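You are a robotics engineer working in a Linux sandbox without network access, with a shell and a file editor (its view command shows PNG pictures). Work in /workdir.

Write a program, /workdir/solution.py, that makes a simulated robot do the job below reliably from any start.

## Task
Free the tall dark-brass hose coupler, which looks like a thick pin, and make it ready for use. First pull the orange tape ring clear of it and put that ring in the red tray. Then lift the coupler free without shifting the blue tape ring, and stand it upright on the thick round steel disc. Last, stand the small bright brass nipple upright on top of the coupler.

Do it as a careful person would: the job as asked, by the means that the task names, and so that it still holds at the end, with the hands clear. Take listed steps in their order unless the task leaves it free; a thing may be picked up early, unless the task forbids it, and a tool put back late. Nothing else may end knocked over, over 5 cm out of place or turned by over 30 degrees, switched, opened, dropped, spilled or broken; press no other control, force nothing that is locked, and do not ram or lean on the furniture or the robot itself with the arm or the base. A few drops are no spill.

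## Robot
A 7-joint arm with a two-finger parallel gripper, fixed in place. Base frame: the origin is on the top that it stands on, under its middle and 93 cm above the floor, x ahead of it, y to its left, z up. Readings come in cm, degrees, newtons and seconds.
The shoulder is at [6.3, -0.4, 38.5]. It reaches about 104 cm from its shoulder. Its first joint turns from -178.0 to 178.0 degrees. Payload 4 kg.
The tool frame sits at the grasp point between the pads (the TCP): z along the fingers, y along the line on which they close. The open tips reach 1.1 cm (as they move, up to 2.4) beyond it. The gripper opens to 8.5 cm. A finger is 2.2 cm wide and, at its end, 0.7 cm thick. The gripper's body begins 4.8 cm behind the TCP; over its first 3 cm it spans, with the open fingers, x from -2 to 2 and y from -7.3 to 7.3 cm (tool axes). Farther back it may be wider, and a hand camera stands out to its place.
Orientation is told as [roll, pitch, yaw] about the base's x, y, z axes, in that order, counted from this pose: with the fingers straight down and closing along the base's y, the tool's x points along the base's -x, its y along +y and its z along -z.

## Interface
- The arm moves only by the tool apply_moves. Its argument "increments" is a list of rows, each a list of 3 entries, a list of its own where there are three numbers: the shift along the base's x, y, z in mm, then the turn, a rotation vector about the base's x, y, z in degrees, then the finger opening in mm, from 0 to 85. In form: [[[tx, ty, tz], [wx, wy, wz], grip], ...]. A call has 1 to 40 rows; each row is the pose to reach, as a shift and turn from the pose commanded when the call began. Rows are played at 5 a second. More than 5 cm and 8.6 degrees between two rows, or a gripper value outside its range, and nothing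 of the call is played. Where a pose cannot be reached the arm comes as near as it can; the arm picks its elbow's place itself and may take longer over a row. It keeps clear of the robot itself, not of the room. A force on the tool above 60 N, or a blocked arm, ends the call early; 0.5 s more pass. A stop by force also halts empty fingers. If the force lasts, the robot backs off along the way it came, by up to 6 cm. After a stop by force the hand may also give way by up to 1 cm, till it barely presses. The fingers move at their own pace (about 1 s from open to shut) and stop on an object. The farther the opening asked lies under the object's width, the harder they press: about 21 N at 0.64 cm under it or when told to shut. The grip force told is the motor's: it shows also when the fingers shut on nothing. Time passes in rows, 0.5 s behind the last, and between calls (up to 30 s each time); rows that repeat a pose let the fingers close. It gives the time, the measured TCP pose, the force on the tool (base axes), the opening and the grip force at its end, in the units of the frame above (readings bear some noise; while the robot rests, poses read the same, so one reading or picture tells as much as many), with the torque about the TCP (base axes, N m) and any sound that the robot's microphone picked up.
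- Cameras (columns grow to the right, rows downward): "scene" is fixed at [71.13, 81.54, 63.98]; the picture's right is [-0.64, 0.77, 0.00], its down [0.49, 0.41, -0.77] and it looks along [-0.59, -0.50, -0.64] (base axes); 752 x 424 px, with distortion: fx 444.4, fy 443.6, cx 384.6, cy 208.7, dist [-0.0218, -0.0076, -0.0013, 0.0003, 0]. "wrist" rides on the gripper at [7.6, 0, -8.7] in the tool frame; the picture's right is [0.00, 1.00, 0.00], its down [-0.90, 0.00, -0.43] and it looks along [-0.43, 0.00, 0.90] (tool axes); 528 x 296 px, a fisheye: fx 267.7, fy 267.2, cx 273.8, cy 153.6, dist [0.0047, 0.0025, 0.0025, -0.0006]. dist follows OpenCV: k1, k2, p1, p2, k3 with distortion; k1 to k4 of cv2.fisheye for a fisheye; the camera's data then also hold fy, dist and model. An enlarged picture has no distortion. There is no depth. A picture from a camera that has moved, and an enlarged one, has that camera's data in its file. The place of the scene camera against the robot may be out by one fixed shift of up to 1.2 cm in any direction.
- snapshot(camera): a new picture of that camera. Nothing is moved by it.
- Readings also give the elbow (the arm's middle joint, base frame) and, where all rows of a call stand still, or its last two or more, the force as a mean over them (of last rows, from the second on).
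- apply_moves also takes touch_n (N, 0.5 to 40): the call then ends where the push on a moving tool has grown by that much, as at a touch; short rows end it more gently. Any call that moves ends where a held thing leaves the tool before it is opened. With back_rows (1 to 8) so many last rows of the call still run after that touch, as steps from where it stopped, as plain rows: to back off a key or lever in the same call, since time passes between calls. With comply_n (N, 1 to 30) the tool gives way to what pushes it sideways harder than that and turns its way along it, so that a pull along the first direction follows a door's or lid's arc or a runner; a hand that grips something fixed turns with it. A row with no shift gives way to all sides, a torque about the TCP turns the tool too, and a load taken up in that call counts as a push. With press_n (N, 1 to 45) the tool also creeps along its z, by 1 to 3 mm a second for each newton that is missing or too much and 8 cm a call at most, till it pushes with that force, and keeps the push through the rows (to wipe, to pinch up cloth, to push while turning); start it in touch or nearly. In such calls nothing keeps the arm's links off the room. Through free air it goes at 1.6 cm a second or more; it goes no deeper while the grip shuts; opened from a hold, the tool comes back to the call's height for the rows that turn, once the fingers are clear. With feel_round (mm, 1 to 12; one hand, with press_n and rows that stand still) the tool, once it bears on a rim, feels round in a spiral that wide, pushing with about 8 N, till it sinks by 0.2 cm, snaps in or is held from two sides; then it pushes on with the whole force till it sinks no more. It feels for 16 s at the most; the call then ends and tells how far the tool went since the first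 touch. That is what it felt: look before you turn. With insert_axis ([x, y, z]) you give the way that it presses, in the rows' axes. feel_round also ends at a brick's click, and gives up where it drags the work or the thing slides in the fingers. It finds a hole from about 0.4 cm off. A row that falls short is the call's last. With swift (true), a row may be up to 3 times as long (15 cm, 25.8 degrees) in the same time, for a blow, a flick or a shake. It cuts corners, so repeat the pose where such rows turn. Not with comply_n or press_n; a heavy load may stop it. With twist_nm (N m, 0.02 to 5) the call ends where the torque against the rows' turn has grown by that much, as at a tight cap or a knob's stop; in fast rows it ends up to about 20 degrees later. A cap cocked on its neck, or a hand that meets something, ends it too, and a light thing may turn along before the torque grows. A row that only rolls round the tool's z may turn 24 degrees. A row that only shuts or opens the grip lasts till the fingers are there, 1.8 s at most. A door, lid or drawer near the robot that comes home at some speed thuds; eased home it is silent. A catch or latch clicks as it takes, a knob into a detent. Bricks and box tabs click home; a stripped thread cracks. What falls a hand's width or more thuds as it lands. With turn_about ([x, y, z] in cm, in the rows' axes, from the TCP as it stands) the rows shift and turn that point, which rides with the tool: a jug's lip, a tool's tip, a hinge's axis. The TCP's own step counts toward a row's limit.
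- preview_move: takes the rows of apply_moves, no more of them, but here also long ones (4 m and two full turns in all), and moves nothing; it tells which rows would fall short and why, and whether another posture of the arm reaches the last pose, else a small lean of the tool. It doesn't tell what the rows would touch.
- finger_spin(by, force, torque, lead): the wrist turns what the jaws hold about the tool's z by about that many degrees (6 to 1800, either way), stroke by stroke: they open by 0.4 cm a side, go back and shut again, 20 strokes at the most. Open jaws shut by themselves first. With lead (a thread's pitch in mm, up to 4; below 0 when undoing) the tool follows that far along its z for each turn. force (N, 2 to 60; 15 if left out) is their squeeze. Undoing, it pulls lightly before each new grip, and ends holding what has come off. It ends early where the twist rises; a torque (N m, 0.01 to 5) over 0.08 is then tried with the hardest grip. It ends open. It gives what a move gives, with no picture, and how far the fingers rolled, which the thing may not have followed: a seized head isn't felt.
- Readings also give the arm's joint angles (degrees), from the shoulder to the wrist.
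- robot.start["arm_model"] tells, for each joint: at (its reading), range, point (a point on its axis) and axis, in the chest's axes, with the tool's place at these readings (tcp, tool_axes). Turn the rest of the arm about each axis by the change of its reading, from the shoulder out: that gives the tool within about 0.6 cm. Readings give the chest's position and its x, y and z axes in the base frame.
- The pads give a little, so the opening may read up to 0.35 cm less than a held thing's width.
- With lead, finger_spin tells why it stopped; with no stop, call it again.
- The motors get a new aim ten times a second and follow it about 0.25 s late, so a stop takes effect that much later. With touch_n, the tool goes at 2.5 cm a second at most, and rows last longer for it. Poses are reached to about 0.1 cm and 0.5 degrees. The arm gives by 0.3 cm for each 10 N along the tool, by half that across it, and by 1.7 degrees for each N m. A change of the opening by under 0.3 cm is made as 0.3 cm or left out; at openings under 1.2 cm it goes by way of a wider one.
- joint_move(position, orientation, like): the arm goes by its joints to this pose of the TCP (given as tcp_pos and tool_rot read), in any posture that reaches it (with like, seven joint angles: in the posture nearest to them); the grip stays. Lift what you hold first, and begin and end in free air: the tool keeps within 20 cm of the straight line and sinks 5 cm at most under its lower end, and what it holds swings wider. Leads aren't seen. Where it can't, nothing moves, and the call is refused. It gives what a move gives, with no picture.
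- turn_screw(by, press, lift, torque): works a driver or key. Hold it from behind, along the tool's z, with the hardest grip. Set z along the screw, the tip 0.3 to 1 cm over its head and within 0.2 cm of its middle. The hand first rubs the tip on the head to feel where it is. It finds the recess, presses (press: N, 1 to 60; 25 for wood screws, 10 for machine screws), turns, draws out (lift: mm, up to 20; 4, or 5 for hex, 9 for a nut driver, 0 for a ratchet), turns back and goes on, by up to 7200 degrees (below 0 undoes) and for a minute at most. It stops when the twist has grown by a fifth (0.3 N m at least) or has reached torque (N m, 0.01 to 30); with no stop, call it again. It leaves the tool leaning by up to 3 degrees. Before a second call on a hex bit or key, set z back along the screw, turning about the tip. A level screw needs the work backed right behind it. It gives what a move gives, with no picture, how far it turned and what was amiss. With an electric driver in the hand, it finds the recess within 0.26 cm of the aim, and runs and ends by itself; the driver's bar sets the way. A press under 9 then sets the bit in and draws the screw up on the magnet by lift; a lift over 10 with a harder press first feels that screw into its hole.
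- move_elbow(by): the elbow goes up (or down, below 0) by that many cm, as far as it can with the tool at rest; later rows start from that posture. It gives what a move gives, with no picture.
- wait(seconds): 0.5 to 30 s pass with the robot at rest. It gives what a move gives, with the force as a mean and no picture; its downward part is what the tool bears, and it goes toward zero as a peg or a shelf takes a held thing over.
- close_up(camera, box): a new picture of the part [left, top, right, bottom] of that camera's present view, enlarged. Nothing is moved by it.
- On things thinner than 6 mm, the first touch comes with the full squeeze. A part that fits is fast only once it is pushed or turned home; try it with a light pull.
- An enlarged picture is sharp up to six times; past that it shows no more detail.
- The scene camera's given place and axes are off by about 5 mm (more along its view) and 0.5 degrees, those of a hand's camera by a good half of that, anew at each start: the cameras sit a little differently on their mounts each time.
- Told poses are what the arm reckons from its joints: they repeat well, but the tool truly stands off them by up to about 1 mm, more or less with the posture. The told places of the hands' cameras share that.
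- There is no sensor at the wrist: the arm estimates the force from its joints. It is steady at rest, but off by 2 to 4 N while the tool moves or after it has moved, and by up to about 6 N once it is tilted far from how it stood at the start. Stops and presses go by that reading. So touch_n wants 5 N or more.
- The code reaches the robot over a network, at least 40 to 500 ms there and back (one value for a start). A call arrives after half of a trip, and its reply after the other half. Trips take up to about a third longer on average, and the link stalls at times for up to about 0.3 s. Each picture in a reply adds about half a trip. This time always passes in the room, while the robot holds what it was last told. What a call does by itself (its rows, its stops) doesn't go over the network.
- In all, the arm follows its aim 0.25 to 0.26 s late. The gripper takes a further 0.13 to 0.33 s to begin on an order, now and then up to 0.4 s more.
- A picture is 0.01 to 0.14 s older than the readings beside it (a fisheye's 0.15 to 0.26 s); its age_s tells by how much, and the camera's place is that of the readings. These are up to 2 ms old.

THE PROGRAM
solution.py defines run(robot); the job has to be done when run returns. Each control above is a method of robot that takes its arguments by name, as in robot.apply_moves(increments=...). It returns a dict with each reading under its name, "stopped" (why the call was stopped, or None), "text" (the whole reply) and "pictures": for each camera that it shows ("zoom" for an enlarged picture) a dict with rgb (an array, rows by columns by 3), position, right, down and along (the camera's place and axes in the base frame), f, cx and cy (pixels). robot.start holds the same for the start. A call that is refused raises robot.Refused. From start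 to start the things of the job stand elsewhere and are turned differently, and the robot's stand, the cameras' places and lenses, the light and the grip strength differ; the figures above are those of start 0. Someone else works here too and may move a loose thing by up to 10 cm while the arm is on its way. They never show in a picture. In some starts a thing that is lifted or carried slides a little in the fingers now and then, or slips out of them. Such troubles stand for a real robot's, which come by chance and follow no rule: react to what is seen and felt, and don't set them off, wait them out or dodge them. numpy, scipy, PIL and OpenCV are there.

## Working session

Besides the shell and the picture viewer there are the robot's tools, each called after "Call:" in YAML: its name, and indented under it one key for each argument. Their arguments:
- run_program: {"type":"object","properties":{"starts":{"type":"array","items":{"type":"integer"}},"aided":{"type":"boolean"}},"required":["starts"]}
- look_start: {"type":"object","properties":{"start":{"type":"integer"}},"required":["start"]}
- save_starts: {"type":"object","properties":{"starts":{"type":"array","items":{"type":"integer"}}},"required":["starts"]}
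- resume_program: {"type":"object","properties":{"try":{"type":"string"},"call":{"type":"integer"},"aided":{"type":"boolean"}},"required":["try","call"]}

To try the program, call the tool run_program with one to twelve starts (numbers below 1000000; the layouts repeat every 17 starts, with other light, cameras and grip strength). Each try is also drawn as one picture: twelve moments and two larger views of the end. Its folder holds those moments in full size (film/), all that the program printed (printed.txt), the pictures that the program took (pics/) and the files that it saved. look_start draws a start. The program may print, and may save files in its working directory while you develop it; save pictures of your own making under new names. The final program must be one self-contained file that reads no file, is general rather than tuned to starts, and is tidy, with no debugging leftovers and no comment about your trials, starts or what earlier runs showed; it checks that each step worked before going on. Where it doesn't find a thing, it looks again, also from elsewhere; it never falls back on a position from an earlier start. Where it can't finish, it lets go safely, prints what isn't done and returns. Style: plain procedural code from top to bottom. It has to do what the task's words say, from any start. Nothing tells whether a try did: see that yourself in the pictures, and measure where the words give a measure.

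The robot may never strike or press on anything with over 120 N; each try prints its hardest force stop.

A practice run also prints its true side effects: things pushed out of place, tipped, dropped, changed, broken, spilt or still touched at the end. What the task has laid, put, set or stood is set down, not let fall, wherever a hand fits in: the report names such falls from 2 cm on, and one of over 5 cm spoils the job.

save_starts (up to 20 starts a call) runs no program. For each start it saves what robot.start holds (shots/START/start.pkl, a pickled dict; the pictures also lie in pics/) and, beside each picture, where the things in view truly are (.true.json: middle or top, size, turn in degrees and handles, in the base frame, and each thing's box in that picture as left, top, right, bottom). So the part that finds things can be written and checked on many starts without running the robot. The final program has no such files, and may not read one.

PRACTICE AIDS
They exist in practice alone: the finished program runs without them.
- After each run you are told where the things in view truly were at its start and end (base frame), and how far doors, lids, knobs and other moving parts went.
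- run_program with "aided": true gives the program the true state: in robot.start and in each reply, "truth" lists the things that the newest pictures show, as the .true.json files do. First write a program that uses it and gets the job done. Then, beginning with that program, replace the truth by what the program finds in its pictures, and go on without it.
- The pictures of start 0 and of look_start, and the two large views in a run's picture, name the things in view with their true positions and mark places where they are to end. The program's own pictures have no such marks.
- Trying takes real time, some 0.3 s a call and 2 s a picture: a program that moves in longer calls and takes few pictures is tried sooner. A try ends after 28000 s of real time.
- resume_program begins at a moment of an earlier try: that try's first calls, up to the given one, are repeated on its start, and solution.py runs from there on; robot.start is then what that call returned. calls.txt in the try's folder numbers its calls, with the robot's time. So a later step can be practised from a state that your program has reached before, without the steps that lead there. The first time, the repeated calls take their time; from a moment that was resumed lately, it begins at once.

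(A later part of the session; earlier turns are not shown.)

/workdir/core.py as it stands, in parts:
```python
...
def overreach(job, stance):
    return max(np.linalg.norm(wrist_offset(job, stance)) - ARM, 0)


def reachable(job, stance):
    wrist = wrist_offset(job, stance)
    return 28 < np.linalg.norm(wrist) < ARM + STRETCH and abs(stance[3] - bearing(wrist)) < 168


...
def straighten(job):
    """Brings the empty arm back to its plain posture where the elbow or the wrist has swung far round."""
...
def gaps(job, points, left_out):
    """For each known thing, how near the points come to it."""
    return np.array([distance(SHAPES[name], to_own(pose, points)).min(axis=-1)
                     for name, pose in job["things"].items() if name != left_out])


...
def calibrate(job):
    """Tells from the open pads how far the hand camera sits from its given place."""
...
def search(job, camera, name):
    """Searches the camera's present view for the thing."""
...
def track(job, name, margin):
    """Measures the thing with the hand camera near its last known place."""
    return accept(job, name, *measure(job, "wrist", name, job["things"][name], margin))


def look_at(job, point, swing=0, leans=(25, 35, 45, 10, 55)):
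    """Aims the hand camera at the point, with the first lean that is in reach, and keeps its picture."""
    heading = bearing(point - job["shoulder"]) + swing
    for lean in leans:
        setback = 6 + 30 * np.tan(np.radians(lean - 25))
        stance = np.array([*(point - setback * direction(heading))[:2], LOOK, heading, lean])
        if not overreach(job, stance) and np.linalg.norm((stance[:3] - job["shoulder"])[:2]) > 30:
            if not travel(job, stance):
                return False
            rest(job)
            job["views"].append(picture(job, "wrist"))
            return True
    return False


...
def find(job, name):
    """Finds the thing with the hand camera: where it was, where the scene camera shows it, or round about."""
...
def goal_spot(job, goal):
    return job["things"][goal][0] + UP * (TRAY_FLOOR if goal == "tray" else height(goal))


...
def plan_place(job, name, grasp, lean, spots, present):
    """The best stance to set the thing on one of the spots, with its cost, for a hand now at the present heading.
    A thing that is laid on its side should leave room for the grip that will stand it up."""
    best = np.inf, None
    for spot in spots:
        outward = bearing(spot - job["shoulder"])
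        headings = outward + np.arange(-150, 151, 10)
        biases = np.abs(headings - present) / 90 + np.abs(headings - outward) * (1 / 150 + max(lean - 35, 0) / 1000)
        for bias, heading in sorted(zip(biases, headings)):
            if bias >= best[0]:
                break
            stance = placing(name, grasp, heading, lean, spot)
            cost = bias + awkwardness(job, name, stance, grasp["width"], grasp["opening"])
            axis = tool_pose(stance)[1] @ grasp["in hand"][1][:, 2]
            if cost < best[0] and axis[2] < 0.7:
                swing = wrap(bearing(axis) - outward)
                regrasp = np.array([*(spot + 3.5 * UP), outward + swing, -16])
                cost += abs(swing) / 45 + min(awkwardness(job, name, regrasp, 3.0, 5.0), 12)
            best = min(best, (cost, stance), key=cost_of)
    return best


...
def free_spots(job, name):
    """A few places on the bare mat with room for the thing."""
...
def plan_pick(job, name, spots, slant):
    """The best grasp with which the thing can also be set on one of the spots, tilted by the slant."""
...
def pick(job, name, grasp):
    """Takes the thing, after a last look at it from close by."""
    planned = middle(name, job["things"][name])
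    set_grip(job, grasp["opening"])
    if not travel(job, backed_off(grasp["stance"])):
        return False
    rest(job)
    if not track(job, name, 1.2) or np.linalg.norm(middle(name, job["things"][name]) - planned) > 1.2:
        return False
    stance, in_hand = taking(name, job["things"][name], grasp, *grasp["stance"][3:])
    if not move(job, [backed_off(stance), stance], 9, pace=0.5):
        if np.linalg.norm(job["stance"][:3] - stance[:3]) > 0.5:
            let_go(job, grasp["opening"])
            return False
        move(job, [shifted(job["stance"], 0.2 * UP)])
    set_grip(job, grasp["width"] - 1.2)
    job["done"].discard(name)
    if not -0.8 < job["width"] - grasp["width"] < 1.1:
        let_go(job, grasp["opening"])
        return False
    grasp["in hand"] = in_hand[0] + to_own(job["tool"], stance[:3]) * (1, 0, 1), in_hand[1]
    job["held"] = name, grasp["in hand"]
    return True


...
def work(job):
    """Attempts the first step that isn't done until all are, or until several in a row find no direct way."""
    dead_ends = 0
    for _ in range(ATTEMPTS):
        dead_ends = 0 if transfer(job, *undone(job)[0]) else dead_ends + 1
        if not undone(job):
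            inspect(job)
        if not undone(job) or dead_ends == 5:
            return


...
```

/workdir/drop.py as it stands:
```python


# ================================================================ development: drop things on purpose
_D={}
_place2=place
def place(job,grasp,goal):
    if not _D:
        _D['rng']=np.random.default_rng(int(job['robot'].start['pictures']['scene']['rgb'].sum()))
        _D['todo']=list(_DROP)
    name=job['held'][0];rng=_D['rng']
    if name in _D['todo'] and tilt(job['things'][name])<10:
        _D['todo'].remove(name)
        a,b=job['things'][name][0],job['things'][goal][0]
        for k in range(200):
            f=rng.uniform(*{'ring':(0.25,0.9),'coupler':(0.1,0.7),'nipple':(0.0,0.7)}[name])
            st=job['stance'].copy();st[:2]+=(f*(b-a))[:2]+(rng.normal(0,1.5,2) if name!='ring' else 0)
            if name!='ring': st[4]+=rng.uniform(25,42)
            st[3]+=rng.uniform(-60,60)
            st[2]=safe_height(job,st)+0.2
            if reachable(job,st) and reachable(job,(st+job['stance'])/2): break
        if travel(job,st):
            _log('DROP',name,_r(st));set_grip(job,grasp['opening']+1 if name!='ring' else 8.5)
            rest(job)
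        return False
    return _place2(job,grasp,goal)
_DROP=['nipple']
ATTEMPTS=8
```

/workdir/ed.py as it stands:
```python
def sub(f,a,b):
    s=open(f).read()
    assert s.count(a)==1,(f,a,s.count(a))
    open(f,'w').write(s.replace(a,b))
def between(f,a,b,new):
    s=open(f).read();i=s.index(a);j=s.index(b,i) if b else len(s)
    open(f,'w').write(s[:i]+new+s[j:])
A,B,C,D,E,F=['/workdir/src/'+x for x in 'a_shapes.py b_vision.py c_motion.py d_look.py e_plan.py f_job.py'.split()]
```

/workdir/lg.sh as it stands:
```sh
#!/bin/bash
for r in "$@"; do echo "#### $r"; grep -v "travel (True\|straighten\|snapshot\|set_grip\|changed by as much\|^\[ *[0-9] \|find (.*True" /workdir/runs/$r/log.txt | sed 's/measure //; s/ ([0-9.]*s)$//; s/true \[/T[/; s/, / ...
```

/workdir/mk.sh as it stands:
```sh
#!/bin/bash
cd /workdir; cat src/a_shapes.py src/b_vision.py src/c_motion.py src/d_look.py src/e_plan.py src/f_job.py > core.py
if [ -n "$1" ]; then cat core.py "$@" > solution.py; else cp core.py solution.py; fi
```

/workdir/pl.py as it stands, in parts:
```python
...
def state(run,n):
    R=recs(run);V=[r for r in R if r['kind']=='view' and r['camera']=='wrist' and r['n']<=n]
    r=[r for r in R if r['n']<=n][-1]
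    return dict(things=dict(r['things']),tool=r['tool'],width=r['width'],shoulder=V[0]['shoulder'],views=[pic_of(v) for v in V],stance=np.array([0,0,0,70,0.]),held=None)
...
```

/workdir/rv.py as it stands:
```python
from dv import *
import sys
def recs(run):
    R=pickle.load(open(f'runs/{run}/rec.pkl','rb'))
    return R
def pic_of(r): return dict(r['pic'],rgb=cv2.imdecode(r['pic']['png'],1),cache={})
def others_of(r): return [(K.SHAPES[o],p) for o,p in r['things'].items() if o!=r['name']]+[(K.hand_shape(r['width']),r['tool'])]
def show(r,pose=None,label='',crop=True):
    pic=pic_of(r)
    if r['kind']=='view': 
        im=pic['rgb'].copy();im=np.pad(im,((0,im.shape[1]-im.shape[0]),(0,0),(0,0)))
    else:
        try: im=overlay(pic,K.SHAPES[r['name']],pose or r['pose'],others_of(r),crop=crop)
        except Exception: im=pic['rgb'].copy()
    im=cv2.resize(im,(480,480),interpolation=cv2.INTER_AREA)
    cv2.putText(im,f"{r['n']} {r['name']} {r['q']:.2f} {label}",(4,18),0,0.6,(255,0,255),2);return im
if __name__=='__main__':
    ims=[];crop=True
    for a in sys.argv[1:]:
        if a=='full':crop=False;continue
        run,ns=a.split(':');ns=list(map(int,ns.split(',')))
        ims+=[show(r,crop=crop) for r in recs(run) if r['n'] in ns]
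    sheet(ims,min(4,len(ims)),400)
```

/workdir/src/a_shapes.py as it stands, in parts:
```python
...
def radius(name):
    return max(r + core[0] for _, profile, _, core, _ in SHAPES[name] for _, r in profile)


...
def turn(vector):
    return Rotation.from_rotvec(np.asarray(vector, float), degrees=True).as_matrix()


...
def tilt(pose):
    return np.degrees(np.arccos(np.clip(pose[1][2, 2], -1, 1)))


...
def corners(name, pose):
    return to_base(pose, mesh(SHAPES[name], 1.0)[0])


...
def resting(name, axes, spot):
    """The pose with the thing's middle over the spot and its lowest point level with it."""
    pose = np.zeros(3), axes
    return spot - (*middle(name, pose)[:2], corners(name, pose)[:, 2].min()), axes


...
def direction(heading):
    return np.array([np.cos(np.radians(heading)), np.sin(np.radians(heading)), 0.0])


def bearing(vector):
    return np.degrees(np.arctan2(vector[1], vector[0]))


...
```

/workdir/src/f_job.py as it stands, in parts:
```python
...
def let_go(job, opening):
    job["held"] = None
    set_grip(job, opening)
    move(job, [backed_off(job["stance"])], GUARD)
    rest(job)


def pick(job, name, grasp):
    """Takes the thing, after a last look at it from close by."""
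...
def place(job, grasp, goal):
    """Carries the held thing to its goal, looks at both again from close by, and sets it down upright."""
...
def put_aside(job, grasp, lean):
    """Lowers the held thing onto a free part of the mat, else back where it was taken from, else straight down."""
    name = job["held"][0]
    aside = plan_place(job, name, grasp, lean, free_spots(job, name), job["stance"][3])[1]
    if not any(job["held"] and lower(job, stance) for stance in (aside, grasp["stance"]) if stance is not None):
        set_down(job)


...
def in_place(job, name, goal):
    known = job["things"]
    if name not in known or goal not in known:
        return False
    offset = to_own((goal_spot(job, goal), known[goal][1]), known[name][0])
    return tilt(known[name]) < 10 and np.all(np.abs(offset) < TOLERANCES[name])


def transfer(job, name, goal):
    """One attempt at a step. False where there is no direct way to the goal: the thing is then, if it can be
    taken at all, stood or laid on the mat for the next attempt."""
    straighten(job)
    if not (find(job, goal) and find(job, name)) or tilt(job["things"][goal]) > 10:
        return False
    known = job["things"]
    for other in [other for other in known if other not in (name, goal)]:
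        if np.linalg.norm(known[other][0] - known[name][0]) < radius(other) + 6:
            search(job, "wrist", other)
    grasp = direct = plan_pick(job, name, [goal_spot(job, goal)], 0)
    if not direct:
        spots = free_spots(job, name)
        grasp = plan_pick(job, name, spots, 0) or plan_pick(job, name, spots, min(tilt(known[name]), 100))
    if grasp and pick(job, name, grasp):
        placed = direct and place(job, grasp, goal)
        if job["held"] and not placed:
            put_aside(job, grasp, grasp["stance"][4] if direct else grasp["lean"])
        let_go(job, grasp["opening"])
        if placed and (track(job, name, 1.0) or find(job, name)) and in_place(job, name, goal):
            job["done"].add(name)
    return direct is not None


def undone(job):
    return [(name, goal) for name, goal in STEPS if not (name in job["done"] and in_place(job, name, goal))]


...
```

```bash
cd /workdir && python - <<'EOF'
from ed import *
between(F,'def transfer(','def undone(','''def plan_aside(job, name):
    """A grasp with which the thing can be stood on the mat, or else laid there."""
    spots = free_spots(job, name)
    return plan_pick(job, name, spots, 0) or plan_pick(job, name, spots, min(tilt(job["things"][name]), 100))


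def move_aside(job, name):
    grasp = plan_aside(job, name)
    if grasp and pick(job, name, grasp):
        put_aside(job, grasp, grasp["lean"])
        let_go(job, grasp["opening"])
    return grasp is not None


def blocked_by_coupler(job, name):
    others = {other: pose for other, pose in job["things"].items() if other != "coupler"}
    return name == "nipple" and plan_aside(dict(job, things=others), name) is not None


def transfer(job, name, goal):
    """One attempt at a step. False where there is no direct way to the goal: the thing is then, if it can be
    taken at all, moved to a free part of the mat for the next attempt."""
    straighten(job)
    if not (find(job, goal) and find(job, name)) or tilt(job["things"][goal]) > 10:
        return False
    known = job["things"]
    for other in [other for other in known if other not in (name, goal)]:
        if np.linalg.norm(known[other][0] - known[name][0]) < radius(other) + 6:
            track(job, other, 2.5)
    grasp = plan_pick(job, name, [goal_spot(job, goal)], 0)
    if not grasp:
        if not move_aside(job, name) and blocked_by_coupler(job, name):
            if find(job, "coupler") and move_aside(job, "coupler") and find(job, "coupler") and find(job, name):
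                move_aside(job, name)
        return False
    if pick(job, name, grasp):
        placed = place(job, grasp, goal)
        if job["held"] and not placed:
            put_aside(job, grasp, grasp["stance"][4])
        let_go(job, grasp["opening"])
        if placed and (track(job, name, 1.0) or find(job, name)) and in_place(job, name, goal):
            job["done"].add(name)
    return True


''')
EOF
grep -n "search(job, \"wrist\", other)" -B3 src_v1/f_job.py | head; grep -h "wrist blue ring\|wrist coupler" runs/013_start*/log.txt | cut -c1-150 | awk '$1<"[ 60"' | head -24
```

```text
[ 26   26.6] measure wrist coupler q=0.84 OK  [19.72, 55.16, 0.26] tilt 0 err [-0.08, -0.04, -0.04] true [19.8, 55.2, 3.8] tilt 0 (0.4s)
[ 27   26.6] measure wrist blue ring q=0.92 OK  [19.71, 55.16, 0.26] tilt 0 err [-0.09, -0.04, -0.04] true [19.8, 55.2, 1.8] tilt 0 (0.1s)
[ 55   75.7] measure wrist coupler q=0.83 OK  [19.74, 55.19, 0.18] tilt 0 err [-0.06, -0.01, -0.12] true [19.8, 55.2, 3.8] tilt 0 (0.4s)
[ 56   75.7] measure wrist blue ring q=0.93 OK  [19.7, 55.19, 0.23] tilt 0 err [-0.1, -0.01, -0.07] true [19.8, 55.2, 1.8] tilt 0 (0.2s)
[ 62   83.8] measure wrist coupler q=0.86 OK  [19.76, 55.14, 0.23] tilt 0 err [-0.04, -0.06, -0.07] true [19.8, 55.2, 3.8] tilt 0 (0.3s)
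[ 74  110.5] measure wrist coupler q=0.82 OK  [31.47, 68.28, 3.02] tilt 0 err [-0.03, -0.02, -0.08] true [31.5, 68.3, 6.6] tilt 0 (0.2s)
[ 79  114.1] measure wrist coupler q=0.82 OK  [31.49, 68.3, 2.98] tilt 0 err [-0.01, 0.0, -0.12] true [31.5, 68.3, 6.6] tilt 0 (0.4s)
[ 95  135.6] measure wrist coupler q=0.84 OK  [31.48, 68.3, 2.97] tilt 0 err [-0.02, 0.0, -0.13] true [31.5, 68.3, 6.6] tilt 0 (0.4s)
[ 26   25.9] measure wrist coupler q=0.84 OK  [23.34, 58.87, 0.31] tilt 0 err [0.04, 0.17, 0.01] true [23.3, 58.7, 3.8] tilt 0 (0.4s)
[ 27   25.9] measure wrist blue ring q=0.99 OK  [23.36, 58.88, 0.23] tilt 0 err [0.06, 0.18, -0.07] true [23.3, 58.7, 1.8] tilt 0 (0.2s)
[ 55   77.0] measure wrist coupler q=0.82 OK  [23.35, 58.87, 0.18] tilt 0 err [0.05, 0.17, -0.12] true [23.3, 58.7, 3.8] tilt 0 (0.4s)
[ 56   77.0] measure wrist blue ring q=0.89 OK  [23.34, 58.87, 0.24] tilt 0 err [0.04, 0.17, -0.06] true [23.3, 58.7, 1.8] tilt 0 (0.1s)
[ 62   85.0] measure wrist coupler q=0.78 OK  [23.34, 58.82, 0.27] tilt 0 err [0.04, 0.12, -0.03] true [23.3, 58.7, 3.8] tilt 0 (0.2s)
[ 74  111.4] measure wrist coupler q=0.78 OK  [35.06, 72.04, 3.05] tilt 0 err [0.06, 0.14, -0.05] true [35.0, 71.9, 6.6] tilt 0 (0.2s)
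[ 79  115.1] measure wrist coupler q=0.80 OK  [35.08, 72.07, 2.96] tilt 0 err [0.08, 0.17, -0.14] true [35.0, 71.9, 6.6] tilt 0 (0.4s)
[ 26   26.2] measure wrist coupler q=0.88 OK  [19.9, 55.06, 0.17] tilt 0 err [0.1, -0.14, -0.13] true [19.8, 55.2, 3.8] tilt 0 (0.4s)
[ 27   26.2] measure wrist blue ring q=0.96 OK  [19.92, 55.05, 0.25] tilt 0 err [0.12, -0.15, -0.05] true [19.8, 55.2, 1.8] tilt 0 (0.1s)
[ 55   75.2] measure wrist coupler q=0.85 OK  [19.9, 55.07, 0.1] tilt 0 err [0.1, -0.13, -0.2] true [19.8, 55.2, 3.8] tilt 0 (0.4s)
[ 56   75.2] measure wrist blue ring q=0.93 OK  [19.95, 55.05, 0.21] tilt 0 err [0.15, -0.15, -0.09] true [19.8, 55.2, 1.8] tilt 0 (0.2s)
[ 62   83.5] measure wrist coupler q=0.86 OK  [19.88, 55.07, 0.2] tilt 0 err [0.08, -0.13, -0.1] true [19.8, 55.2, 3.8] tilt 0 (0.3s)
[ 74  110.0] measure wrist coupler q=0.85 OK  [31.48, 68.17, 2.98] tilt 0 err [0.08, -0.13, -0.12] true [31.4, 68.3, 6.6] tilt 0 (0.2s)
[ 79  113.7] measure wrist coupler q=0.83 OK  [31.47, 68.16, 2.97] tilt 0 err [0.07, -0.14, -0.13] true [31.4, 68.3, 6.6] tilt 0 (0.5s)
[ 26   27.4] measure wrist coupler q=0.85 OK  [19.82, 55.27, 0.21] tilt 0 err [0.02, 0.07, -0.09] true [19.8, 55.2, 3.8] tilt 0 (0.3s)
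[ 27   27.4] measure wrist blue ring q=0.93 OK  [19.81, 55.27, 0.29] tilt 0 err [0.01, 0.07, -0.01] true [19.8, 55.2, 1.8] tilt 0 (0.2s)
```

```bash
cd /workdir && python - <<'EOF'
from ed import *
sub(F,'''    straighten(job)
    if not (find(job, goal) and find(job, name)) or tilt(job["things"][goal]) > 10:
        return False
    known = job["things"]
    for other in [other for other in known if other not in (name, goal)]:
        if np.linalg.norm(known[other][0] - known[name][0]) < radius(other) + 6:
            track(job, other, 2.5)
''','''    straighten(job)
    former = neighbours(job, name)
    if not (find(job, goal) and find(job, name)) or tilt(job["things"][goal]) > 10:
        return False
    for other in sorted((former | neighbours(job, name)) - {goal}):
        search(job, "wrist", other)
''')
sub(F,'''def transfer(job''','''def neighbours(job, name):
    known = job["things"]
    return {other for other in known if other != name and name in known
            and np.linalg.norm(known[other][0] - known[name][0]) < radius(other) + 6}


def transfer(job''')
EOF
./mk.sh; cat > pm2.py <<'EOF'
from pl import *
import sys
K.in_clutter=lambda j,p:np.zeros(p.shape[:-1],bool)
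J=state('011_start10',132)
sh=float(sys.argv[1])
for k in J['things']: J['things'][k]=(J['things'][k][0]+(sh,sh,0),J['things'][k][1])
D=J['things']['disc'][0]
SP=[np.array([14+sh,65.7+sh,.3])]
out=K.bearing(D-J['shoulder']);u=K.direction(out);v=K.direction(out-90)
def one(a):
    job=dict(J,things=dict(J['things']));p=D+a[0]*u+a[1]*v;d=np.hypot(*a[:2])
    p[2]=3.1 if d<5 else 0.15
    pose=job['things']['nipple']=K.resting('nipple',K.turn(K.UP*(out+a[2]))@K.turn([0,105,0]),p)
    if K.gaps(job,K.corners('nipple',pose)+.05*K.UP,'nipple').min()<0 or 4.4<d<5: return '.'
    if K.plan_pick(job,'nipple',SP,100): return 'o'
    del job['things']['coupler']
    return 'c' if K.plan_pick(job,'nipple',SP,100) else 'X'
if __name__=='__main__':
    P=Pool(2);V=(0,3.5,7,11)
    for a in (18,14,10,7,3.5,0,-3.5,-7):
        t=time.time();print(f"{a:4.1f} r{np.linalg.norm((D+a*u-J['shoulder'])[:2]):.0f}",' '.join(''.join(P.map(one,[(a,b,y) for y in range(0,360,45)])) for b in V),round(time.time()-t),flush=True)
EOF
OMP_NUM_THREADS=1 timeout 575 python pm2.py 3.5
```

```text
18.0 r96 cXcXcXcX oXoXoXoX oXoXoXoX oXoXoXoX 17
14.0 r92 oooooooo oooooooo oooooooo oooooooo 16
10.0 r88 cooooooo ococococ oooooooo oooooooo 22
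 7.0 r85 cccccccc ccccoccc oooooooo oooooooo 33
 3.5 r81 ccocococ ........ cooooooo oooooooo 24
 0.0 r78 ........ oocccccc cococcXX oooooooo 31
-3.5 r74 oooooooo ........ oooooooo oooooooo 30
-7.0 r71 oooooooo oooooooo oooooooo oooooooo 45
```

```bash
cd /workdir && python - <<'EOF'
from ed import *
sub(F,'''    straighten(job)
    former''','''    former''')
sub(F,'''else dead_ends + 1
''','''else dead_ends + 1
        straighten(job)
''')
sub(E,'max(lean - 35, 0) / 1000','max(lean - 35, 0) / 400')
EOF
sed -i 's/^ATTEMPTS=8/ATTEMPTS=10/' drop.py; ./mk.sh harness.py drop.py
```

```text
(no output)
```

Call:
run_program:
  starts: [4,5,10]
  aided: true

```text
start 4: the program ran to its end; ended at 285 s after 156 calls; force stops 0; side effects: none; picture: runs/015_start4/film.png
truly, at the start (base frame, cm): nineteen millimetre orange insulating tape middle [19.8, 55.2, 4.2], turned -45.0 degrees; red sorting tray middle [2.8, 55.2, 2.1], turned -45.0 degrees; hose coupler middle [19.8, 55.2, 3.8], turned -45.0 degrees; steel flange middle [31.4, 68.2, 1.7], turned -45.0 degrees; hose nipple middle [36.7, 62.5, 1.5], turned 94.0 degrees; thirty millimetre blue insulating tape middle [19.8, 55.2, 1.8], turned -45.0 degrees; repair mat middle [16.2, 63.6, 0.2], turned -43.0 degrees; battery pack middle [-8.1, 32.9, 4.6], turned 45.0 degrees; strap buckle middle [22.0, 67.6, 1.0], turned -35.0 degrees; battery holder middle [-8.1, 32.9, 1.0], turned 45.0 degrees
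truly, at the end (base frame, cm): nineteen millimetre orange insulating tape middle [2.8, 55.2, 1.7], turned -37.0 degrees; red sorting tray middle [2.8, 55.2, 2.1], turned -45.0 degrees; hose coupler middle [31.5, 68.3, 6.6], turned -51.0 degrees; steel flange middle [31.4, 68.3, 1.7], turned -45.0 degrees; hose nipple middle [31.5, 68.3, 11.6], turned 130.0 degrees; thirty millimetre blue insulating tape middle [19.8, 55.2, 1.8], turned -45.0 degrees; battery pack middle [-8.1, 32.9, 4.6], turned 45.0 degrees; battery holder middle [-8.1, 32.9, 1.0], turned 45.0 degrees; repair mat middle [16.2, 63.6, 0.2], turned -43.0 degrees; strap buckle middle [22.0, 67.6, 1.0], turned -35.0 degrees; spot lamp switch middle [-30.7, 57.5, 37.8], turned to 50.0 degrees (shut 0.0, open 50.0); black cable middle [3.2, 79.8, 0.5]; battery charger middle [-29.0, 43.1, 3.0], turned 45.0 degrees; blue screwdriver middle [7.5, 46.9, -14.0], turned 143.0 degrees; first bench drawer middle [10.9, 56.3, -14.0], slid to 0.0 (shut 0.0, open 39.7); moisture meter middle [-21.7, 23.1, 1.2], turned 135.0 degrees
truly, parts that move: first bench drawer slides from 0 (shut) to 397 (open) mm: 0 at the start, 0 to 0 on the way, 0 at the end; second bench drawer slides from 0 (shut) to 397 (open) mm: 0 at the start, 0 to 0 on the way, 0 at the end; spot lamp switch turns from 0 (shut) to 50 (open) degrees: 50 at the start, 50 to 50 on the way, 50 at the end; moisture meter switch turns from 0 (shut) to 50 (open) degrees: -0 at the start, -0 to -0 on the way, -0 at the end

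start 5: the program ran to its end; ended at 266 s after 159 calls; force stops 0; side effects: none; picture: runs/015_start5/film.png
truly, at the start (base frame, cm): nineteen millimetre orange insulating tape middle [19.8, 55.2, 4.2], turned -45.0 degrees; red sorting tray middle [2.8, 55.2, 2.1], turned -45.0 degrees; hose coupler middle [19.8, 55.2, 3.8], turned -45.0 degrees; steel flange middle [31.4, 68.2, 1.7], turned -45.0 degrees; hose nipple middle [39.2, 64.9, 1.5], turned -16.0 degrees; thirty millimetre blue insulating tape middle [19.8, 55.2, 1.8], turned -45.0 degrees; battery pack middle [-8.1, 32.9, 4.6], turned 45.0 degrees; repair mat middle [16.2, 63.6, 0.2], turned -43.0 degrees; battery holder middle [-8.1, 32.9, 1.0], turned 45.0 degrees
truly, at the end (base frame, cm): nineteen millimetre orange insulating tape middle [2.8, 55.3, 1.7], turned -29.0 degrees; red sorting tray middle [2.8, 55.2, 2.1], turned -45.0 degrees; hose coupler middle [31.5, 68.3, 6.6], turned -45.0 degrees; steel flange middle [31.4, 68.3, 1.7], turned -45.0 degrees; hose nipple middle [31.5, 68.4, 11.6], turned 20.0 degrees; thirty millimetre blue insulating tape middle [19.8, 55.2, 1.8], turned -45.0 degrees; battery pack middle [-8.1, 32.9, 4.6], turned 45.0 degrees; battery holder middle [-8.1, 32.9, 1.0], turned 45.0 degrees; repair mat middle [16.2, 63.6, 0.2], turned -43.0 degrees; strap buckle middle [22.1, 67.6, 1.0], turned -35.0 degrees; black cable middle [3.2, 79.8, 0.5]; battery charger middle [-29.0, 43.1, 3.0], turned 45.0 degrees; blue screwdriver middle [7.5, 46.9, -14.0], turned 143.0 degrees; first bench drawer middle [10.9, 56.3, -14.0], slid to 0.0 (shut 0.0, open 39.7); moisture meter middle [-21.7, 23.1, 1.2], turned 135.0 degrees; orange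 screwdriver middle [18.5, 61.6, -14.0], turned 139.0 degrees
truly, parts that move: first bench drawer slides from 0 (shut) to 397 (open) mm: 0 at the start, 0 to 0 on the way, 0 at the end; second bench drawer slides from 0 (shut) to 397 (open) mm: 0 at the start, 0 to 0 on the way, 0 at the end; moisture meter switch turns from 0 (shut) to 50 (open) degrees: -0 at the start, -0 to -0 on the way, -0 at the end

start 10: the program ran to its end; ended at 482 s after 294 calls; force stops 0; side effects: none; picture: runs/015_start10/film.png
truly, at the start (base frame, cm): nineteen millimetre orange insulating tape middle [19.8, 55.2, 4.2], turned -45.0 degrees; red sorting tray middle [2.8, 55.2, 2.1], turned -45.0 degrees; hose coupler middle [19.8, 55.2, 3.8], turned -45.0 degrees; steel flange middle [31.5, 68.2, 1.7], turned -45.0 degrees; hose nipple middle [49.0, 75.0, 1.5], turned 108.0 degrees; thirty millimetre blue insulating tape middle [19.8, 55.2, 1.8], turned -45.0 degrees
truly, at the end (base frame, cm): nineteen millimetre orange insulating tape middle [2.8, 55.2, 1.7], turned -37.0 degrees; red sorting tray middle [2.8, 55.1, 2.1], turned -45.0 degrees; hose coupler middle [31.4, 68.2, 6.6], turned 159.0 degrees; steel flange middle [31.4, 68.2, 1.7], turned -45.0 degrees; hose nipple middle [31.5, 68.3, 11.6], turned -170.0 degrees; thirty millimetre blue insulating tape middle [19.6, 54.9, 1.8], turned -42.0 degrees; battery pack middle [-8.1, 32.9, 4.6], turned 45.0 degrees; battery holder middle [-8.1, 32.9, 1.0], turned 45.0 degrees; repair mat middle [16.2, 63.6, 0.2], turned -43.0 degrees; strap buckle middle [18.5, 64.7, 1.0], turned -70.0 degrees; spot lamp switch middle [-30.7, 57.5, 37.8], turned to 50.0 degrees (shut 0.0,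 open 50.0); black cable middle [3.2, 79.8, 0.5]; battery charger middle [-29.0, 43.1, 3.0], turned 45.0 degrees; first bench drawer middle [10.9, 56.3, -14.0], slid to 0.0 (shut 0.0, open 39.7); moisture meter switch middle [-18.8, 20.8, 3.2], turned to -0.0 degrees (shut 0.0, open 50.0); moisture meter middle [-21.7, 23.1, 1.2], turned 135.0 degrees
truly, parts that move: first bench drawer slides from 0 (shut) to 397 (open) mm: 0 at the start, 0 to 0 on the way, 0 at the end; second bench drawer slides from 0 (shut) to 397 (open) mm: 0 at the start, 0 to 0 on the way, 0 at the end; spot lamp switch turns from 0 (shut) to 50 (open) degrees: 50 at the start, 50 to 50 on the way, 50 at the end; moisture meter switch turns from 0 (shut) to 50 (open) degrees: -0 at the start, -0 to -0 on the way, -0 at the end; third bench drawer slides from 0 (shut) to 397 (open) mm: 0 at the start, 0 to 0 on the way, 0 at the end
```

```bash
cd /workdir && for r in 015_start10; do echo "#### $r"; sed -n '/nipple q=0.00/,$p' runs/$r/log.txt | grep -v "snapshot\|changed by as much\|find (.*True\|straighten\|wrist disc\| NO \|,20.0,\|, 20\.[01], " | sed 's/measure //; s/true \[/T[/; s/, /,/g; s/=\{10,\}/==/; s/ ([0-9.]*s)$//' | cut -c1-170 | head -120; done
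```

```text
#### 015_start10
[113  162.8] wrist nipple q=0.78 OK  [40.32,71.56,1.2] tilt 104 err [-0.13,0.02,0.02] T[39.0,71.6,0.8] tilt 105
[118  162.8] plan_pick ('nipple',1,0,None)
[118  162.8] plan_pick ('nipple',3,0,None)
[119  162.8] plan_pick ('nipple',3,100,{'width': 3.0,'depth': 0.4,'aside': -0.7,'stance': [38.9,71.7,2.9,65.3,16.0],'lean': 16.0})
[120  186.0] set_grip (4.6,4.63,0.1,[41.47,66.75,19.99,62.34,24.8])
[122  190.4] travel (True,[38.3,70.5,7.8,65.1,16.2],'j',[73.0,74.0,25.0,42.0,-30.0,52.0,12.0])
[124  191.5] wrist nipple q=0.78 OK  [40.38,71.58,1.25] tilt 104 err [-0.07,0.06,0.08] T[39.0,71.6,0.8] tilt 105
[126  197.4] set_grip (1.8,3.29,34.3,[38.99,71.75,2.91,65.1,16.2])
[126  197.4] pick ('nipple',True)
[127  199.6]    STOP stopped in row 2: the held thing left the tool; the commanded pose is now the measured one [38.96,71.77,5.14] 1.84 [0.1,0.0,0.1] []
[127  199.6] travel (False,[39.0,71.8,5.1,65.1,16.2],'j',[72.0,79.0,25.0,34.0,-29.0,54.0,10.0])
[127  199.6] lower (False,'dz',2.01)
[127  199.6] put_aside 
[128  201.6] set_grip (4.6,4.63,0.1,[38.97,71.76,5.13,65.1,16.2])
[130  205.5] transfer (('nipple','coupler'),False,'done',['coupler','ring'],'==')
[135  210.2] wrist coupler q=0.83 OK  [31.51,68.31,2.96] tilt 0 err [-0.09,0.01,-0.14] T[31.6,68.3,6.6] tilt 0
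[140  214.5] wrist nipple q=0.80 OK  [39.92,71.29,1.24] tilt 105 err [-0.09,-0.02,0.04] T[38.6,71.6,0.8] tilt 106
[145  214.5] plan_pick ('nipple',1,0,None)
[145  214.5] plan_pick ('nipple',3,0,None)
[146  214.5] plan_pick ('nipple',3,100,{'width': 3.0,'depth': 0.4,'aside': -0.7,'stance': [38.6,71.7,2.9,56.6,16.0],'lean': 16.0})
[147  223.8] set_grip (4.6,4.63,0.0,[37.62,65.72,20.02,64.36,25.0])
[149  228.5] travel (True,[37.7,70.5,7.7,56.8,15.9],'j',[75.0,74.0,28.0,42.0,-29.0,52.0,2.0])
[151  229.6] wrist nipple q=0.78 OK  [39.96,71.31,1.22] tilt 105 err [-0.06,0.01,0.03] T[38.6,71.6,0.8] tilt 106
[153  235.8] set_grip (1.8,3.29,34.7,[38.66,71.68,2.9,56.47,16.2])
[153  235.8] pick ('nipple',True)
[154  239.6]    STOP stopped in row 3: the held thing left the tool; the commanded pose is now the measured one [37.37,71.35,8.88] 1.84 [-0.4,-0.3,1.2] []
[154  239.6] travel (False,[37.4,71.4,8.9,57.0,16.2],'j',[75.0,74.0,27.0,39.0,-28.0,54.0,-0.0])
[154  239.6] lower (False,'dz',5.7)
[154  239.6] put_aside 
[155  241.4] set_grip (4.6,4.63,0.0,[37.37,71.32,8.87,56.97,16.1])
[157  245.2] transfer (('nipple','coupler'),False,'done',['coupler','ring'],'==')
[159  248.8] travel (True,[29.4,62.8,19.9,69.7,24.9],'j',[79.0,46.0,17.0,85.0,-27.0,27.0,21.0])
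[162  249.9] wrist coupler q=0.81 OK  [31.5,68.3,3.0] tilt 0 err [-0.1,-0.0,-0.1] T[31.6,68.3,6.6] tilt 0
[167  254.1] wrist nipple q=0.79 OK  [37.63,69.25,1.45] tilt 104 err [-0.16,0.02,-0.02] T[36.8,70.3,1.1] tilt 105
[172  254.1] plan_pick ('nipple',1,0,None)
[172  254.1] plan_pick ('nipple',3,0,None)
[172  254.1] plan_pick ('nipple',3,100,None)
[172  254.1] plan_pick ('nipple',3,0,None)
[173  254.1] plan_pick ('nipple',3,100,{'width': 3.0,'depth': 0.6,'aside': 0.7,'stance': [36.6,70.3,3.0,200.7,-20.0],'lean': -20.0})
[178  267.0] wrist coupler q=0.83 OK  [31.51,68.29,2.98] tilt 0 err [-0.09,-0.01,-0.12] T[31.6,68.3,6.6] tilt 0
[179  267.0] plan_pick ('coupler',3,0,{'width': 2.4,'depth': 1.0,'aside': 0.0,'stance': [31.2,67.5,10.8,69.8,35.0],'lean': 35.0})
[182  273.0] travel (True,[30.2,64.9,14.9,69.9,34.8],'j',[70.0,50.0,2.0,92.0,-35.0,3.0,34.0])
[184  274.1] wrist coupler q=0.83 OK  [31.53,68.29,3.03] tilt 0 err [-0.07,-0.01,-0.07] T[31.6,68.3,6.6] tilt 0
[186  279.7] set_grip (1.2,2.4,35.0,[31.19,67.52,10.8,69.81,34.9])
[186  279.7] pick ('coupler',True)
[187  283.7]    STOP stopped in row 5: the held thing left the tool; the commanded pose is now the measured one [26.53,67.06,12.35] 1.2 [-0.6,0.0,2.6] []
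[187  283.7] travel (False,[26.5,67.1,12.4,70.7,35.0],'j',[76.0,54.0,3.0,90.0,-35.0,1.0,31.0])
[187  283.7] lower (False,'dz',4.28)
[187  283.7] put_aside 
[188  285.9] set_grip (4.6,4.6,0.1,[26.52,67.07,12.35,70.66,35.0])
[200  293.0] wrist coupler q=0.89 OK  [25.39,65.56,1.42] tilt 88 err [-0.1,-0.01,-0.16] T[22.8,67.8,1.7] tilt 90
[205  311.8] wrist nipple q=0.81 OK  [37.66,69.25,1.41] tilt 104 err [-0.13,0.02,-0.07] T[36.8,70.3,1.1] tilt 105
[205  311.8] plan_pick ('nipple',3,0,None)
[206  311.8] plan_pick ('nipple',3,100,{'width': 3.0,'depth': 0.4,'aside': 0.7,'stance': [36.6,70.3,3.1,200.6,-20.0],'lean': -20.0})
[207  317.3] set_grip (4.6,4.6,0.1,[35.1,63.82,20.06,65.76,25.1])
[209  325.2] travel (True,[35.1,69.7,7.7,200.6,-19.8],'j',[76.0,73.0,6.0,42.0,12.0,53.0,120.0])
[211  326.3] wrist nipple q=0.51 OK  [38.04,69.31,1.49] tilt 112 err [0.31,0.04,-0.17] T[36.8,70.3,1.1] tilt 105
[213  332.4] pick ('nipple',True)
[214  347.0] lower (False,'dz',3.57)
[214  347.0] put_aside 
[215  349.0] set_grip (4.6,4.56,0.1,[8.88,64.47,7.24,227.83,-19.4])
[217  352.9] transfer (('nipple','coupler'),False,'done',['ring'],'==')
[220  360.4] travel (True,[29.2,62.6,19.9,70.1,25.0],'j',[83.0,46.0,23.0,86.0,-36.0,29.0,28.0])
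[228  365.5] wrist coupler q=0.87 OK  [25.38,65.54,1.55] tilt 89 err [-0.11,-0.02,-0.09] T[22.8,67.8,1.7] tilt 90
[229  365.5] plan_pick ('coupler',1,0,{'width': 3.0,'depth': 1.0,'aside': 0.0,'stance': [22.2,67.9,2.9,162.3,-20.0],'lean': 69.1})
[230  369.5] set_grip (5.2,5.28,0.2,[23.72,59.74,19.98,74.34,25.0])
[232  376.2] travel (True,[20.6,68.4,7.6,162.5,-20.1],'j',[90.0,80.0,18.0,26.0,2.0,78.0,76.0])
[234  377.4] wrist coupler q=0.88 OK  [25.57,65.48,1.66] tilt 90 err [0.09,-0.07,-0.05] T[22.8,67.8,1.7] tilt 90
[236  383.6] set_grip (1.8,3.19,34.7,[22.34,67.89,2.97,162.5,-19.7])
[236  383.6] pick ('coupler',True)
[237  391.1] travel (True,[29.8,63.6,9.0,69.8,44.8],'j',[48.0,65.0,-33.0,102.0,-30.0,-33.0,52.0])
[240  392.1] in hand coupler q=0.84 shift [0.01,-0.01,-0.08] tilt 25.6 err [-0.05,-0.01,-0.08] T[30.1,64.5,8.1] tilt 26
[241  395.8] travel (True,[30.9,67.0,8.1,69.8,70.5],'j',[44.0,84.0,-38.0,102.0,5.0,-66.0,41.0])
[242  398.2] lower (True,'dz',-0.06)
[242  398.2] place ('disc',True)
[243  400.1] set_grip (5.2,5.16,0.1,[30.92,67.02,7.05,69.77,70.5])
[246  404.0] wrist coupler q=0.87 OK  [31.37,68.22,3.0] tilt 0 err [-0.03,0.02,-0.1] T[31.4,68.2,6.6] tilt 0
[246  404.0] transfer (('coupler','disc'),True,'done',['coupler','ring'],'==')
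[251  409.9] wrist coupler q=0.86 OK  [31.29,68.17,2.97] tilt 0 err [-0.11,-0.03,-0.13] T[31.4,68.2,6.6] tilt 0
[256  414.9] wrist nipple q=0.79 OK  [9.3,62.75,1.49] tilt 105 err [-0.16,-0.05,0.01] T[8.8,64.1,1.1] tilt 105
[257  414.9] wrist tray q=0.74 OK  [2.69,55.12,0.32] tilt 0 err [-0.11,0.02,-0.03] T[2.8,55.1,2.1] tilt 0
[258  414.9] plan_pick ('nipple',1,0,{'width': 2.2,'depth': 0.6,'aside': -0.7,'stance': [8.6,64.2,3.0,117.1,-12.0],'lean': 92.5})
[259  421.1] set_grip (4.0,3.96,0.0,[9.3,57.22,19.96,86.8,24.8])
[261  426.2] travel (True,[8.1,65.1,7.9,117.2,-12.0],'j',[98.0,78.0,32.0,32.0,-25.0,84.0,35.0])
[263  427.3] wrist nipple q=0.76 OK  [9.39,62.8,1.55] tilt 105 err [-0.08,-0.01,0.06] T[8.8,64.1,1.1] tilt 105
[265  433.5] set_grip (1.0000000000000002,2.28,35.3,[8.69,64.24,3.11,116.88,-11.9])
[265  433.5] pick ('nipple',True)
[266  444.9] travel (True,[27.1,64.7,12.6,39.9,44.9],'j',[100.0,58.0,24.0,94.0,-91.0,-14.0,42.0])
[268  446.0] wrist coupler q=0.86 OK  [31.34,68.2,2.99] tilt 0 err [-0.06,-0.0,-0.11] T[31.4,68.2,6.6] tilt 0
[269  446.0] in hand nipple q=0.71 shift [-0.05,-0.03,-0.01] tilt 48.4 err [-0.05,-0.03,-0.02] T[28.3,65.7,11.4] tilt 48
[270  450.6] travel (True,[29.8,66.9,12.2,40.0,93.4],'j',[107.0,89.0,27.0,85.0,-67.0,-67.0,-6.0])
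[271  452.9] lower (True,'dz',0.07)
[271  452.9] place ('coupler',True)
[272  454.7] set_grip (4.0,4.04,0.0,[29.94,67.01,11.25,39.89,93.49])
[275  458.6] wrist nipple q=0.72 OK  [31.38,68.27,10.08] tilt 0 err [-0.12,-0.03,-0.02] T[31.5,68.3,11.6] tilt 0
[275  458.6] transfer (('nipple','coupler'),True,'done',['coupler','nipple','ring'],'==')
[280  464.5] wrist coupler q=0.83 OK  [31.32,68.27,2.96] tilt 0 err [-0.08,0.07,-0.14] T[31.4,68.2,6.6] tilt 0
[281  464.5] wrist nipple q=0.73 OK  [31.37,68.28,10.07] tilt 0 err [-0.13,-0.02,-0.03] T[31.5,68.3,11.6] tilt 0
[283  469.1]    STOP None [14.04,44.93,19.94] 4.04 [-1.9,0.1,1.8] ['out of reach,approached as far as the arm can: row 5 (row 5: joint 4 at its end (1 is at the shoulder)
[283  469.1] travel (False,[14.0,44.9,19.9,82.5,44.8],'j',[64.0,36.0,-18.0,145.0,-6.0,-44.0,15.0])
[288  473.1] wrist ring q=0.99 OK  [2.73,55.16,0.82] tilt 0 err [-0.07,-0.04,0.07] T[2.8,55.2,1.7] tilt 0
[293  476.6] wrist tray q=0.95 OK  [2.71,55.13,0.28] tilt 0 err [-0.09,0.03,-0.07] T[2.8,55.1,2.1] tilt 0
```

View /workdir/runs/015_start10/film.png

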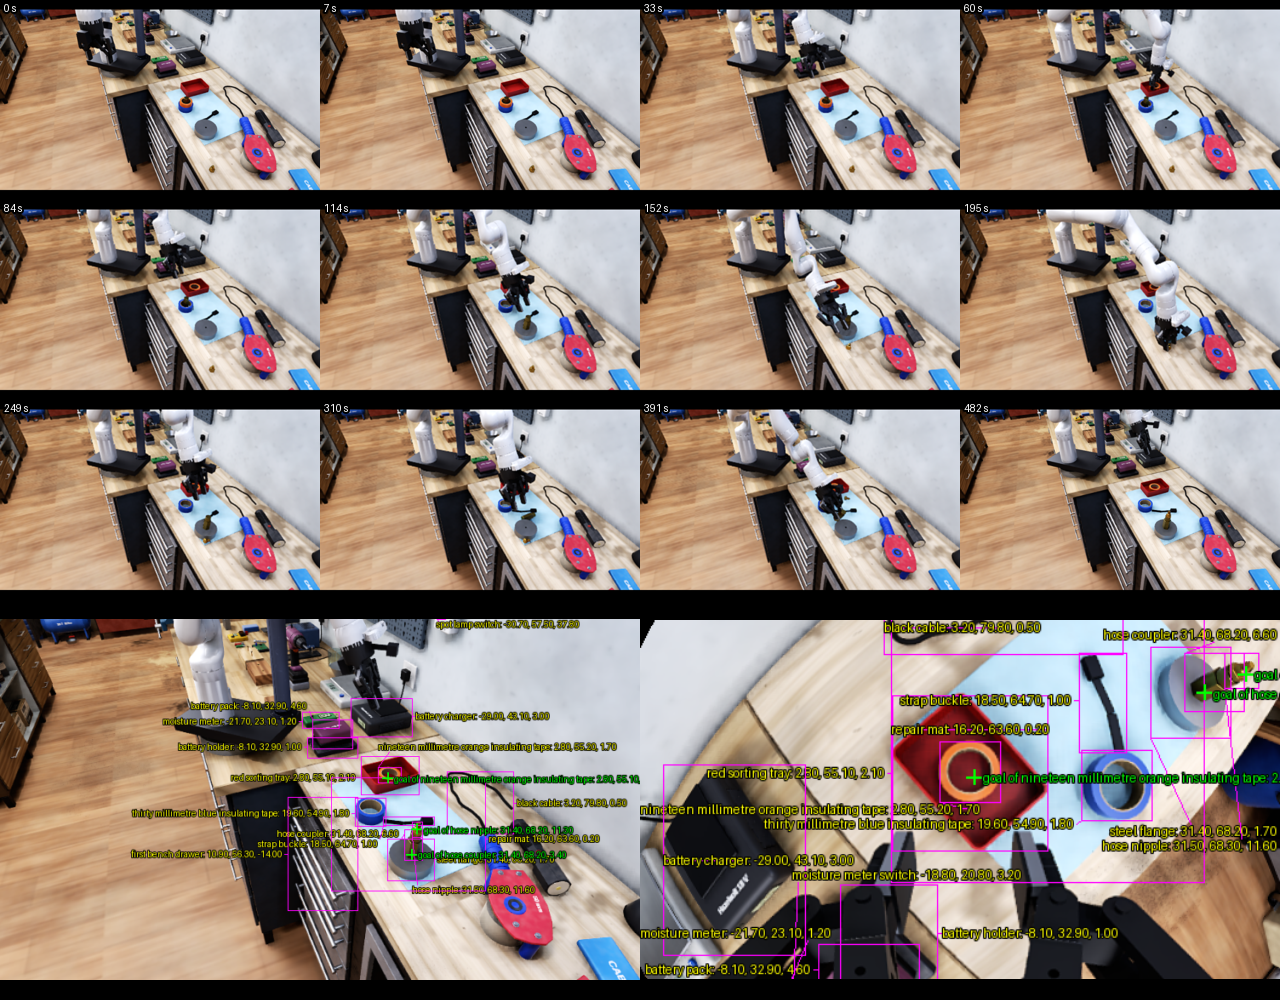

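```bash
cd /workdir && awk -F'[][ ]+' '($2>=206 && $2<=216) || ($2>=83 && $2<=104)' runs/015_start10/log.txt | grep -v "snapshot\|find (" | sed 's/measure //; s/true \[/T[/; s/, /,/g; s/=\{10,\}/==/; s/ ([0-9.]*s)$//' | cut -c1-200; sed -n '212,217p' runs/015_start10/calls.txt | cut -c1-250; for r in 4 5; do sed -n '/DROP/,$p' runs/015_start$r/log.txt | grep "plan_pick\|STOP\|transfer\|lower\|DROP\|travel (F\|in hand" | sed 's/, /,/g; s/=\{10,\}/==/'| cut -c1-170; done
```

```text
[ 84  122.8] wrist nipple q=0.88 OK  [48.9,75.04,0.0] tilt 0 err [-0.1,0.04,0.0] T[49.0,75.0,1.5] tilt 0
[ 85  122.8] plan_pick ('nipple',1,0,{'width': 1.4,'depth': 1.0,'aside': 0.0,'stance': [48.7,74.2,3.7,75.5,35.0],'lean': 35.0})
[ 86  127.4] set_grip (3.4,3.4,0.1,[45.63,70.33,20.05,60.66,25.1])
[ 88  132.0] travel (True,[48.0,71.5,7.8,75.7,35.2],'j',[54.0,73.0,-4.0,52.0,-22.0,24.0,40.0])
[ 90  133.1] wrist nipple q=0.85 OK  [48.97,75.02,0.0] tilt 0 err [-0.03,0.02,0.0] T[49.0,75.0,1.5] tilt 0
[ 92  138.6] set_grip (0.19999999999999996,1.36,35.0,[48.72,74.22,3.71,75.64,34.8])
[ 92  138.6] pick ('nipple',True)
[ 93  144.7] travel (True,[42.6,70.0,9.8,50.9,65.9],'j',[60.0,73.0,-14.0,86.0,-23.0,-50.0,22.0])
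[ 93  144.7] DROP nipple [42.63,69.99,9.74,51.09,65.89]
[ 94  146.7] set_grip (4.4,4.44,0.1,[42.62,69.97,9.76,50.91,65.8])
[ 96  149.6] set_grip (3.4,3.44,0.1,[42.62,69.97,9.76,50.91,65.8])
[ 98  153.4] transfer (('nipple','coupler'),True,'done',['coupler','ring'],'==')
[ 98  153.4] straighten [61.0,69.0,-14.0,97.0,-23.0,-56.0,20.0]
[100  157.1] travel (True,[29.5,62.8,19.9,69.7,25.2],'j',[81.0,46.0,21.0,86.0,-33.0,28.0,26.0])
[103  158.2] wrist coupler q=0.82 OK  [31.51,68.31,2.95] tilt 0 err [-0.09,0.01,-0.15] T[31.6,68.3,6.6] tilt 0
[206  311.8] plan_pick ('nipple',3,100,{'width': 3.0,'depth': 0.4,'aside': 0.7,'stance': [36.6,70.3,3.1,200.6,-20.0],'lean': -20.0})
[207  317.3] set_grip (4.6,4.6,0.1,[35.1,63.82,20.06,65.76,25.1])
[209  325.2] travel (True,[35.1,69.7,7.7,200.6,-19.8],'j',[76.0,73.0,6.0,42.0,12.0,53.0,120.0])
[211  326.3] wrist nipple q=0.51 OK  [38.04,69.31,1.49] tilt 112 err [0.31,0.04,-0.17] T[36.8,70.3,1.1] tilt 105
[213  332.4] set_grip (1.8,2.33,20.1,[37.58,70.55,3.41,200.44,-20.8])
[213  332.4] pick ('nipple',True)
[214  347.0] travel (False,[8.9,64.5,7.3,227.9,-19.4],'j',[97.0,59.0,5.0,79.0,20.0,30.0,117.0])
[214  347.0] lower (False,'dz',3.57)
[214  347.0] put_aside 
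[215  349.0] set_grip (4.6,4.56,0.1,[8.88,64.47,7.24,227.83,-19.4])
212 330.2 s apply_moves
213 332.4 s apply_moves
214 347.0 s apply_moves
215 349.0 s apply_moves
216 351.8 s apply_moves
217 352.9 s wait
[ 94  146.5] DROP nipple [37.63,63.2,7.51,117.64,73.25]
[ 99  155.3] transfer (('nipple','coupler'),True,'done',['coupler','ring'],'==') (5.2s)
[118  181.5] plan_pick ('nipple',1,0,{'width': 2.2,'depth': 0.6,'aside': -0.7,'stance': [40.4,63.8,2.7,-26.7,-12.0],'lean': 92.3}) (1.6s)
[129  226.4] in hand nipple q=0.70 shift [-0.1,0.09,0.01] tilt 49.1 err [-0.0,-0.15,-0.01] true [28.7,65.7,11.4] tilt 49
[131  237.9]    STOP stopped in row 8: the force on the tool changed by as much as was asked; the commanded pose now lies on the row's line,as far along as the tool got [
[131  237.9] lower (True,'dz',0.04) (0.3s)
[135  243.8] transfer (('nipple','coupler'),True,'done',['coupler','nipple','ring'],'==') (20.1s)
[145  271.8]    STOP None [14.13,44.81,20.03] 4.0 [1.9,-1.6,-0.1] ['out of reach,approached as far as the arm can: row 5 (row 5: joint 4 at its end (1 is at the shoulder)
[145  271.8] travel (False,[14.1,44.8,20.0,82.7,44.9],'j',[63.0,36.0,-18.0,145.0,-7.0,-45.0,15.0]) (0.1s)
[ 95  146.7] DROP nipple [36.86,66.75,8.86,75.26,62.76]
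[100  155.5] transfer (('nipple','coupler'),True,'done',['coupler','ring'],'==') (3.7s)
[123  179.6] plan_pick ('nipple',1,0,{'width': 2.2,'depth': 0.4,'aside': -0.7,'stance': [41.8,65.4,2.8,-48.4,-14.0],'lean': 90.8}) (1.3s)
[134  228.0] in hand nipple q=0.66 shift [-0.1,0.08,-0.02] tilt 46.4 err [0.04,-0.05,0.07] true [29.0,65.3,11.4] tilt 46
[136  235.6]    STOP stopped in row 9: the force on the tool changed by as much as was asked; the commanded pose now lies on the row's line,as far along as the tool got [
[136  235.6] lower (True,'dz',0.03) (0.2s)
[140  241.3] transfer (('nipple','coupler'),True,'done',['coupler','nipple','ring'],'==') (21.7s)
[148  255.4]    STOP None [12.81,44.4,19.98] 4.03 [-1.2,-3.7,-1.2] ['out of reach,approached as far as the arm can: row 6 (row 6: joint 4 at its end (1 is at the shoulder
[148  255.4] travel (False,[12.8,44.4,20.0,84.1,44.5],'j',[32.0,77.0,-86.0,145.0,-49.0,-82.0,79.0]) (0.1s)
```

```bash
cd /workdir && python - <<'EOF'
from ed import *
sub(D,'''        if not overreach(job, stance) and np.linalg.norm((stance[:3] - job["shoulder"])[:2]) > 30:''',
'''        roomy = np.linalg.norm((stance[:3] - job["shoulder"])[:2]) > 30
        if roomy and reachable(job, stance) and not overreach(job, stance):''')
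sub(F,'-0.8 < job["width"]','-0.5 < job["width"]')
EOF
cat > res.py <<'EOF'

_cn=camera_now
def survey(job):
    r=job['robot'];r.start=dict(r.start,pictures={c:r.snapshot(camera=c)['pictures'][c] for c in('scene','wrist')})
    calibrate(job)
    for name in ("tray", "disc", "blue ring","coupler","nipple"): search(job, "scene", name)
    find(job,'tray');search(job,'wrist','ring');search(job,'wrist','blue ring');find(job,'disc');search(job,'wrist','coupler')
    job['done']={'ring','coupler'}
    return True
EOF
./mk.sh harness.py res.py; sed -n '95,104p' runs/013_start10/calls.txt
```

```text
95 135.9 s close_up
96 138.4 s apply_moves
97 139.4 s apply_moves
98 140.5 s wait
99 140.7 s snapshot
100 140.9 s close_up
101 143.0 s snapshot
102 145.6 s close_up
103 148.6 s apply_moves
104 149.6 s apply_moves
```

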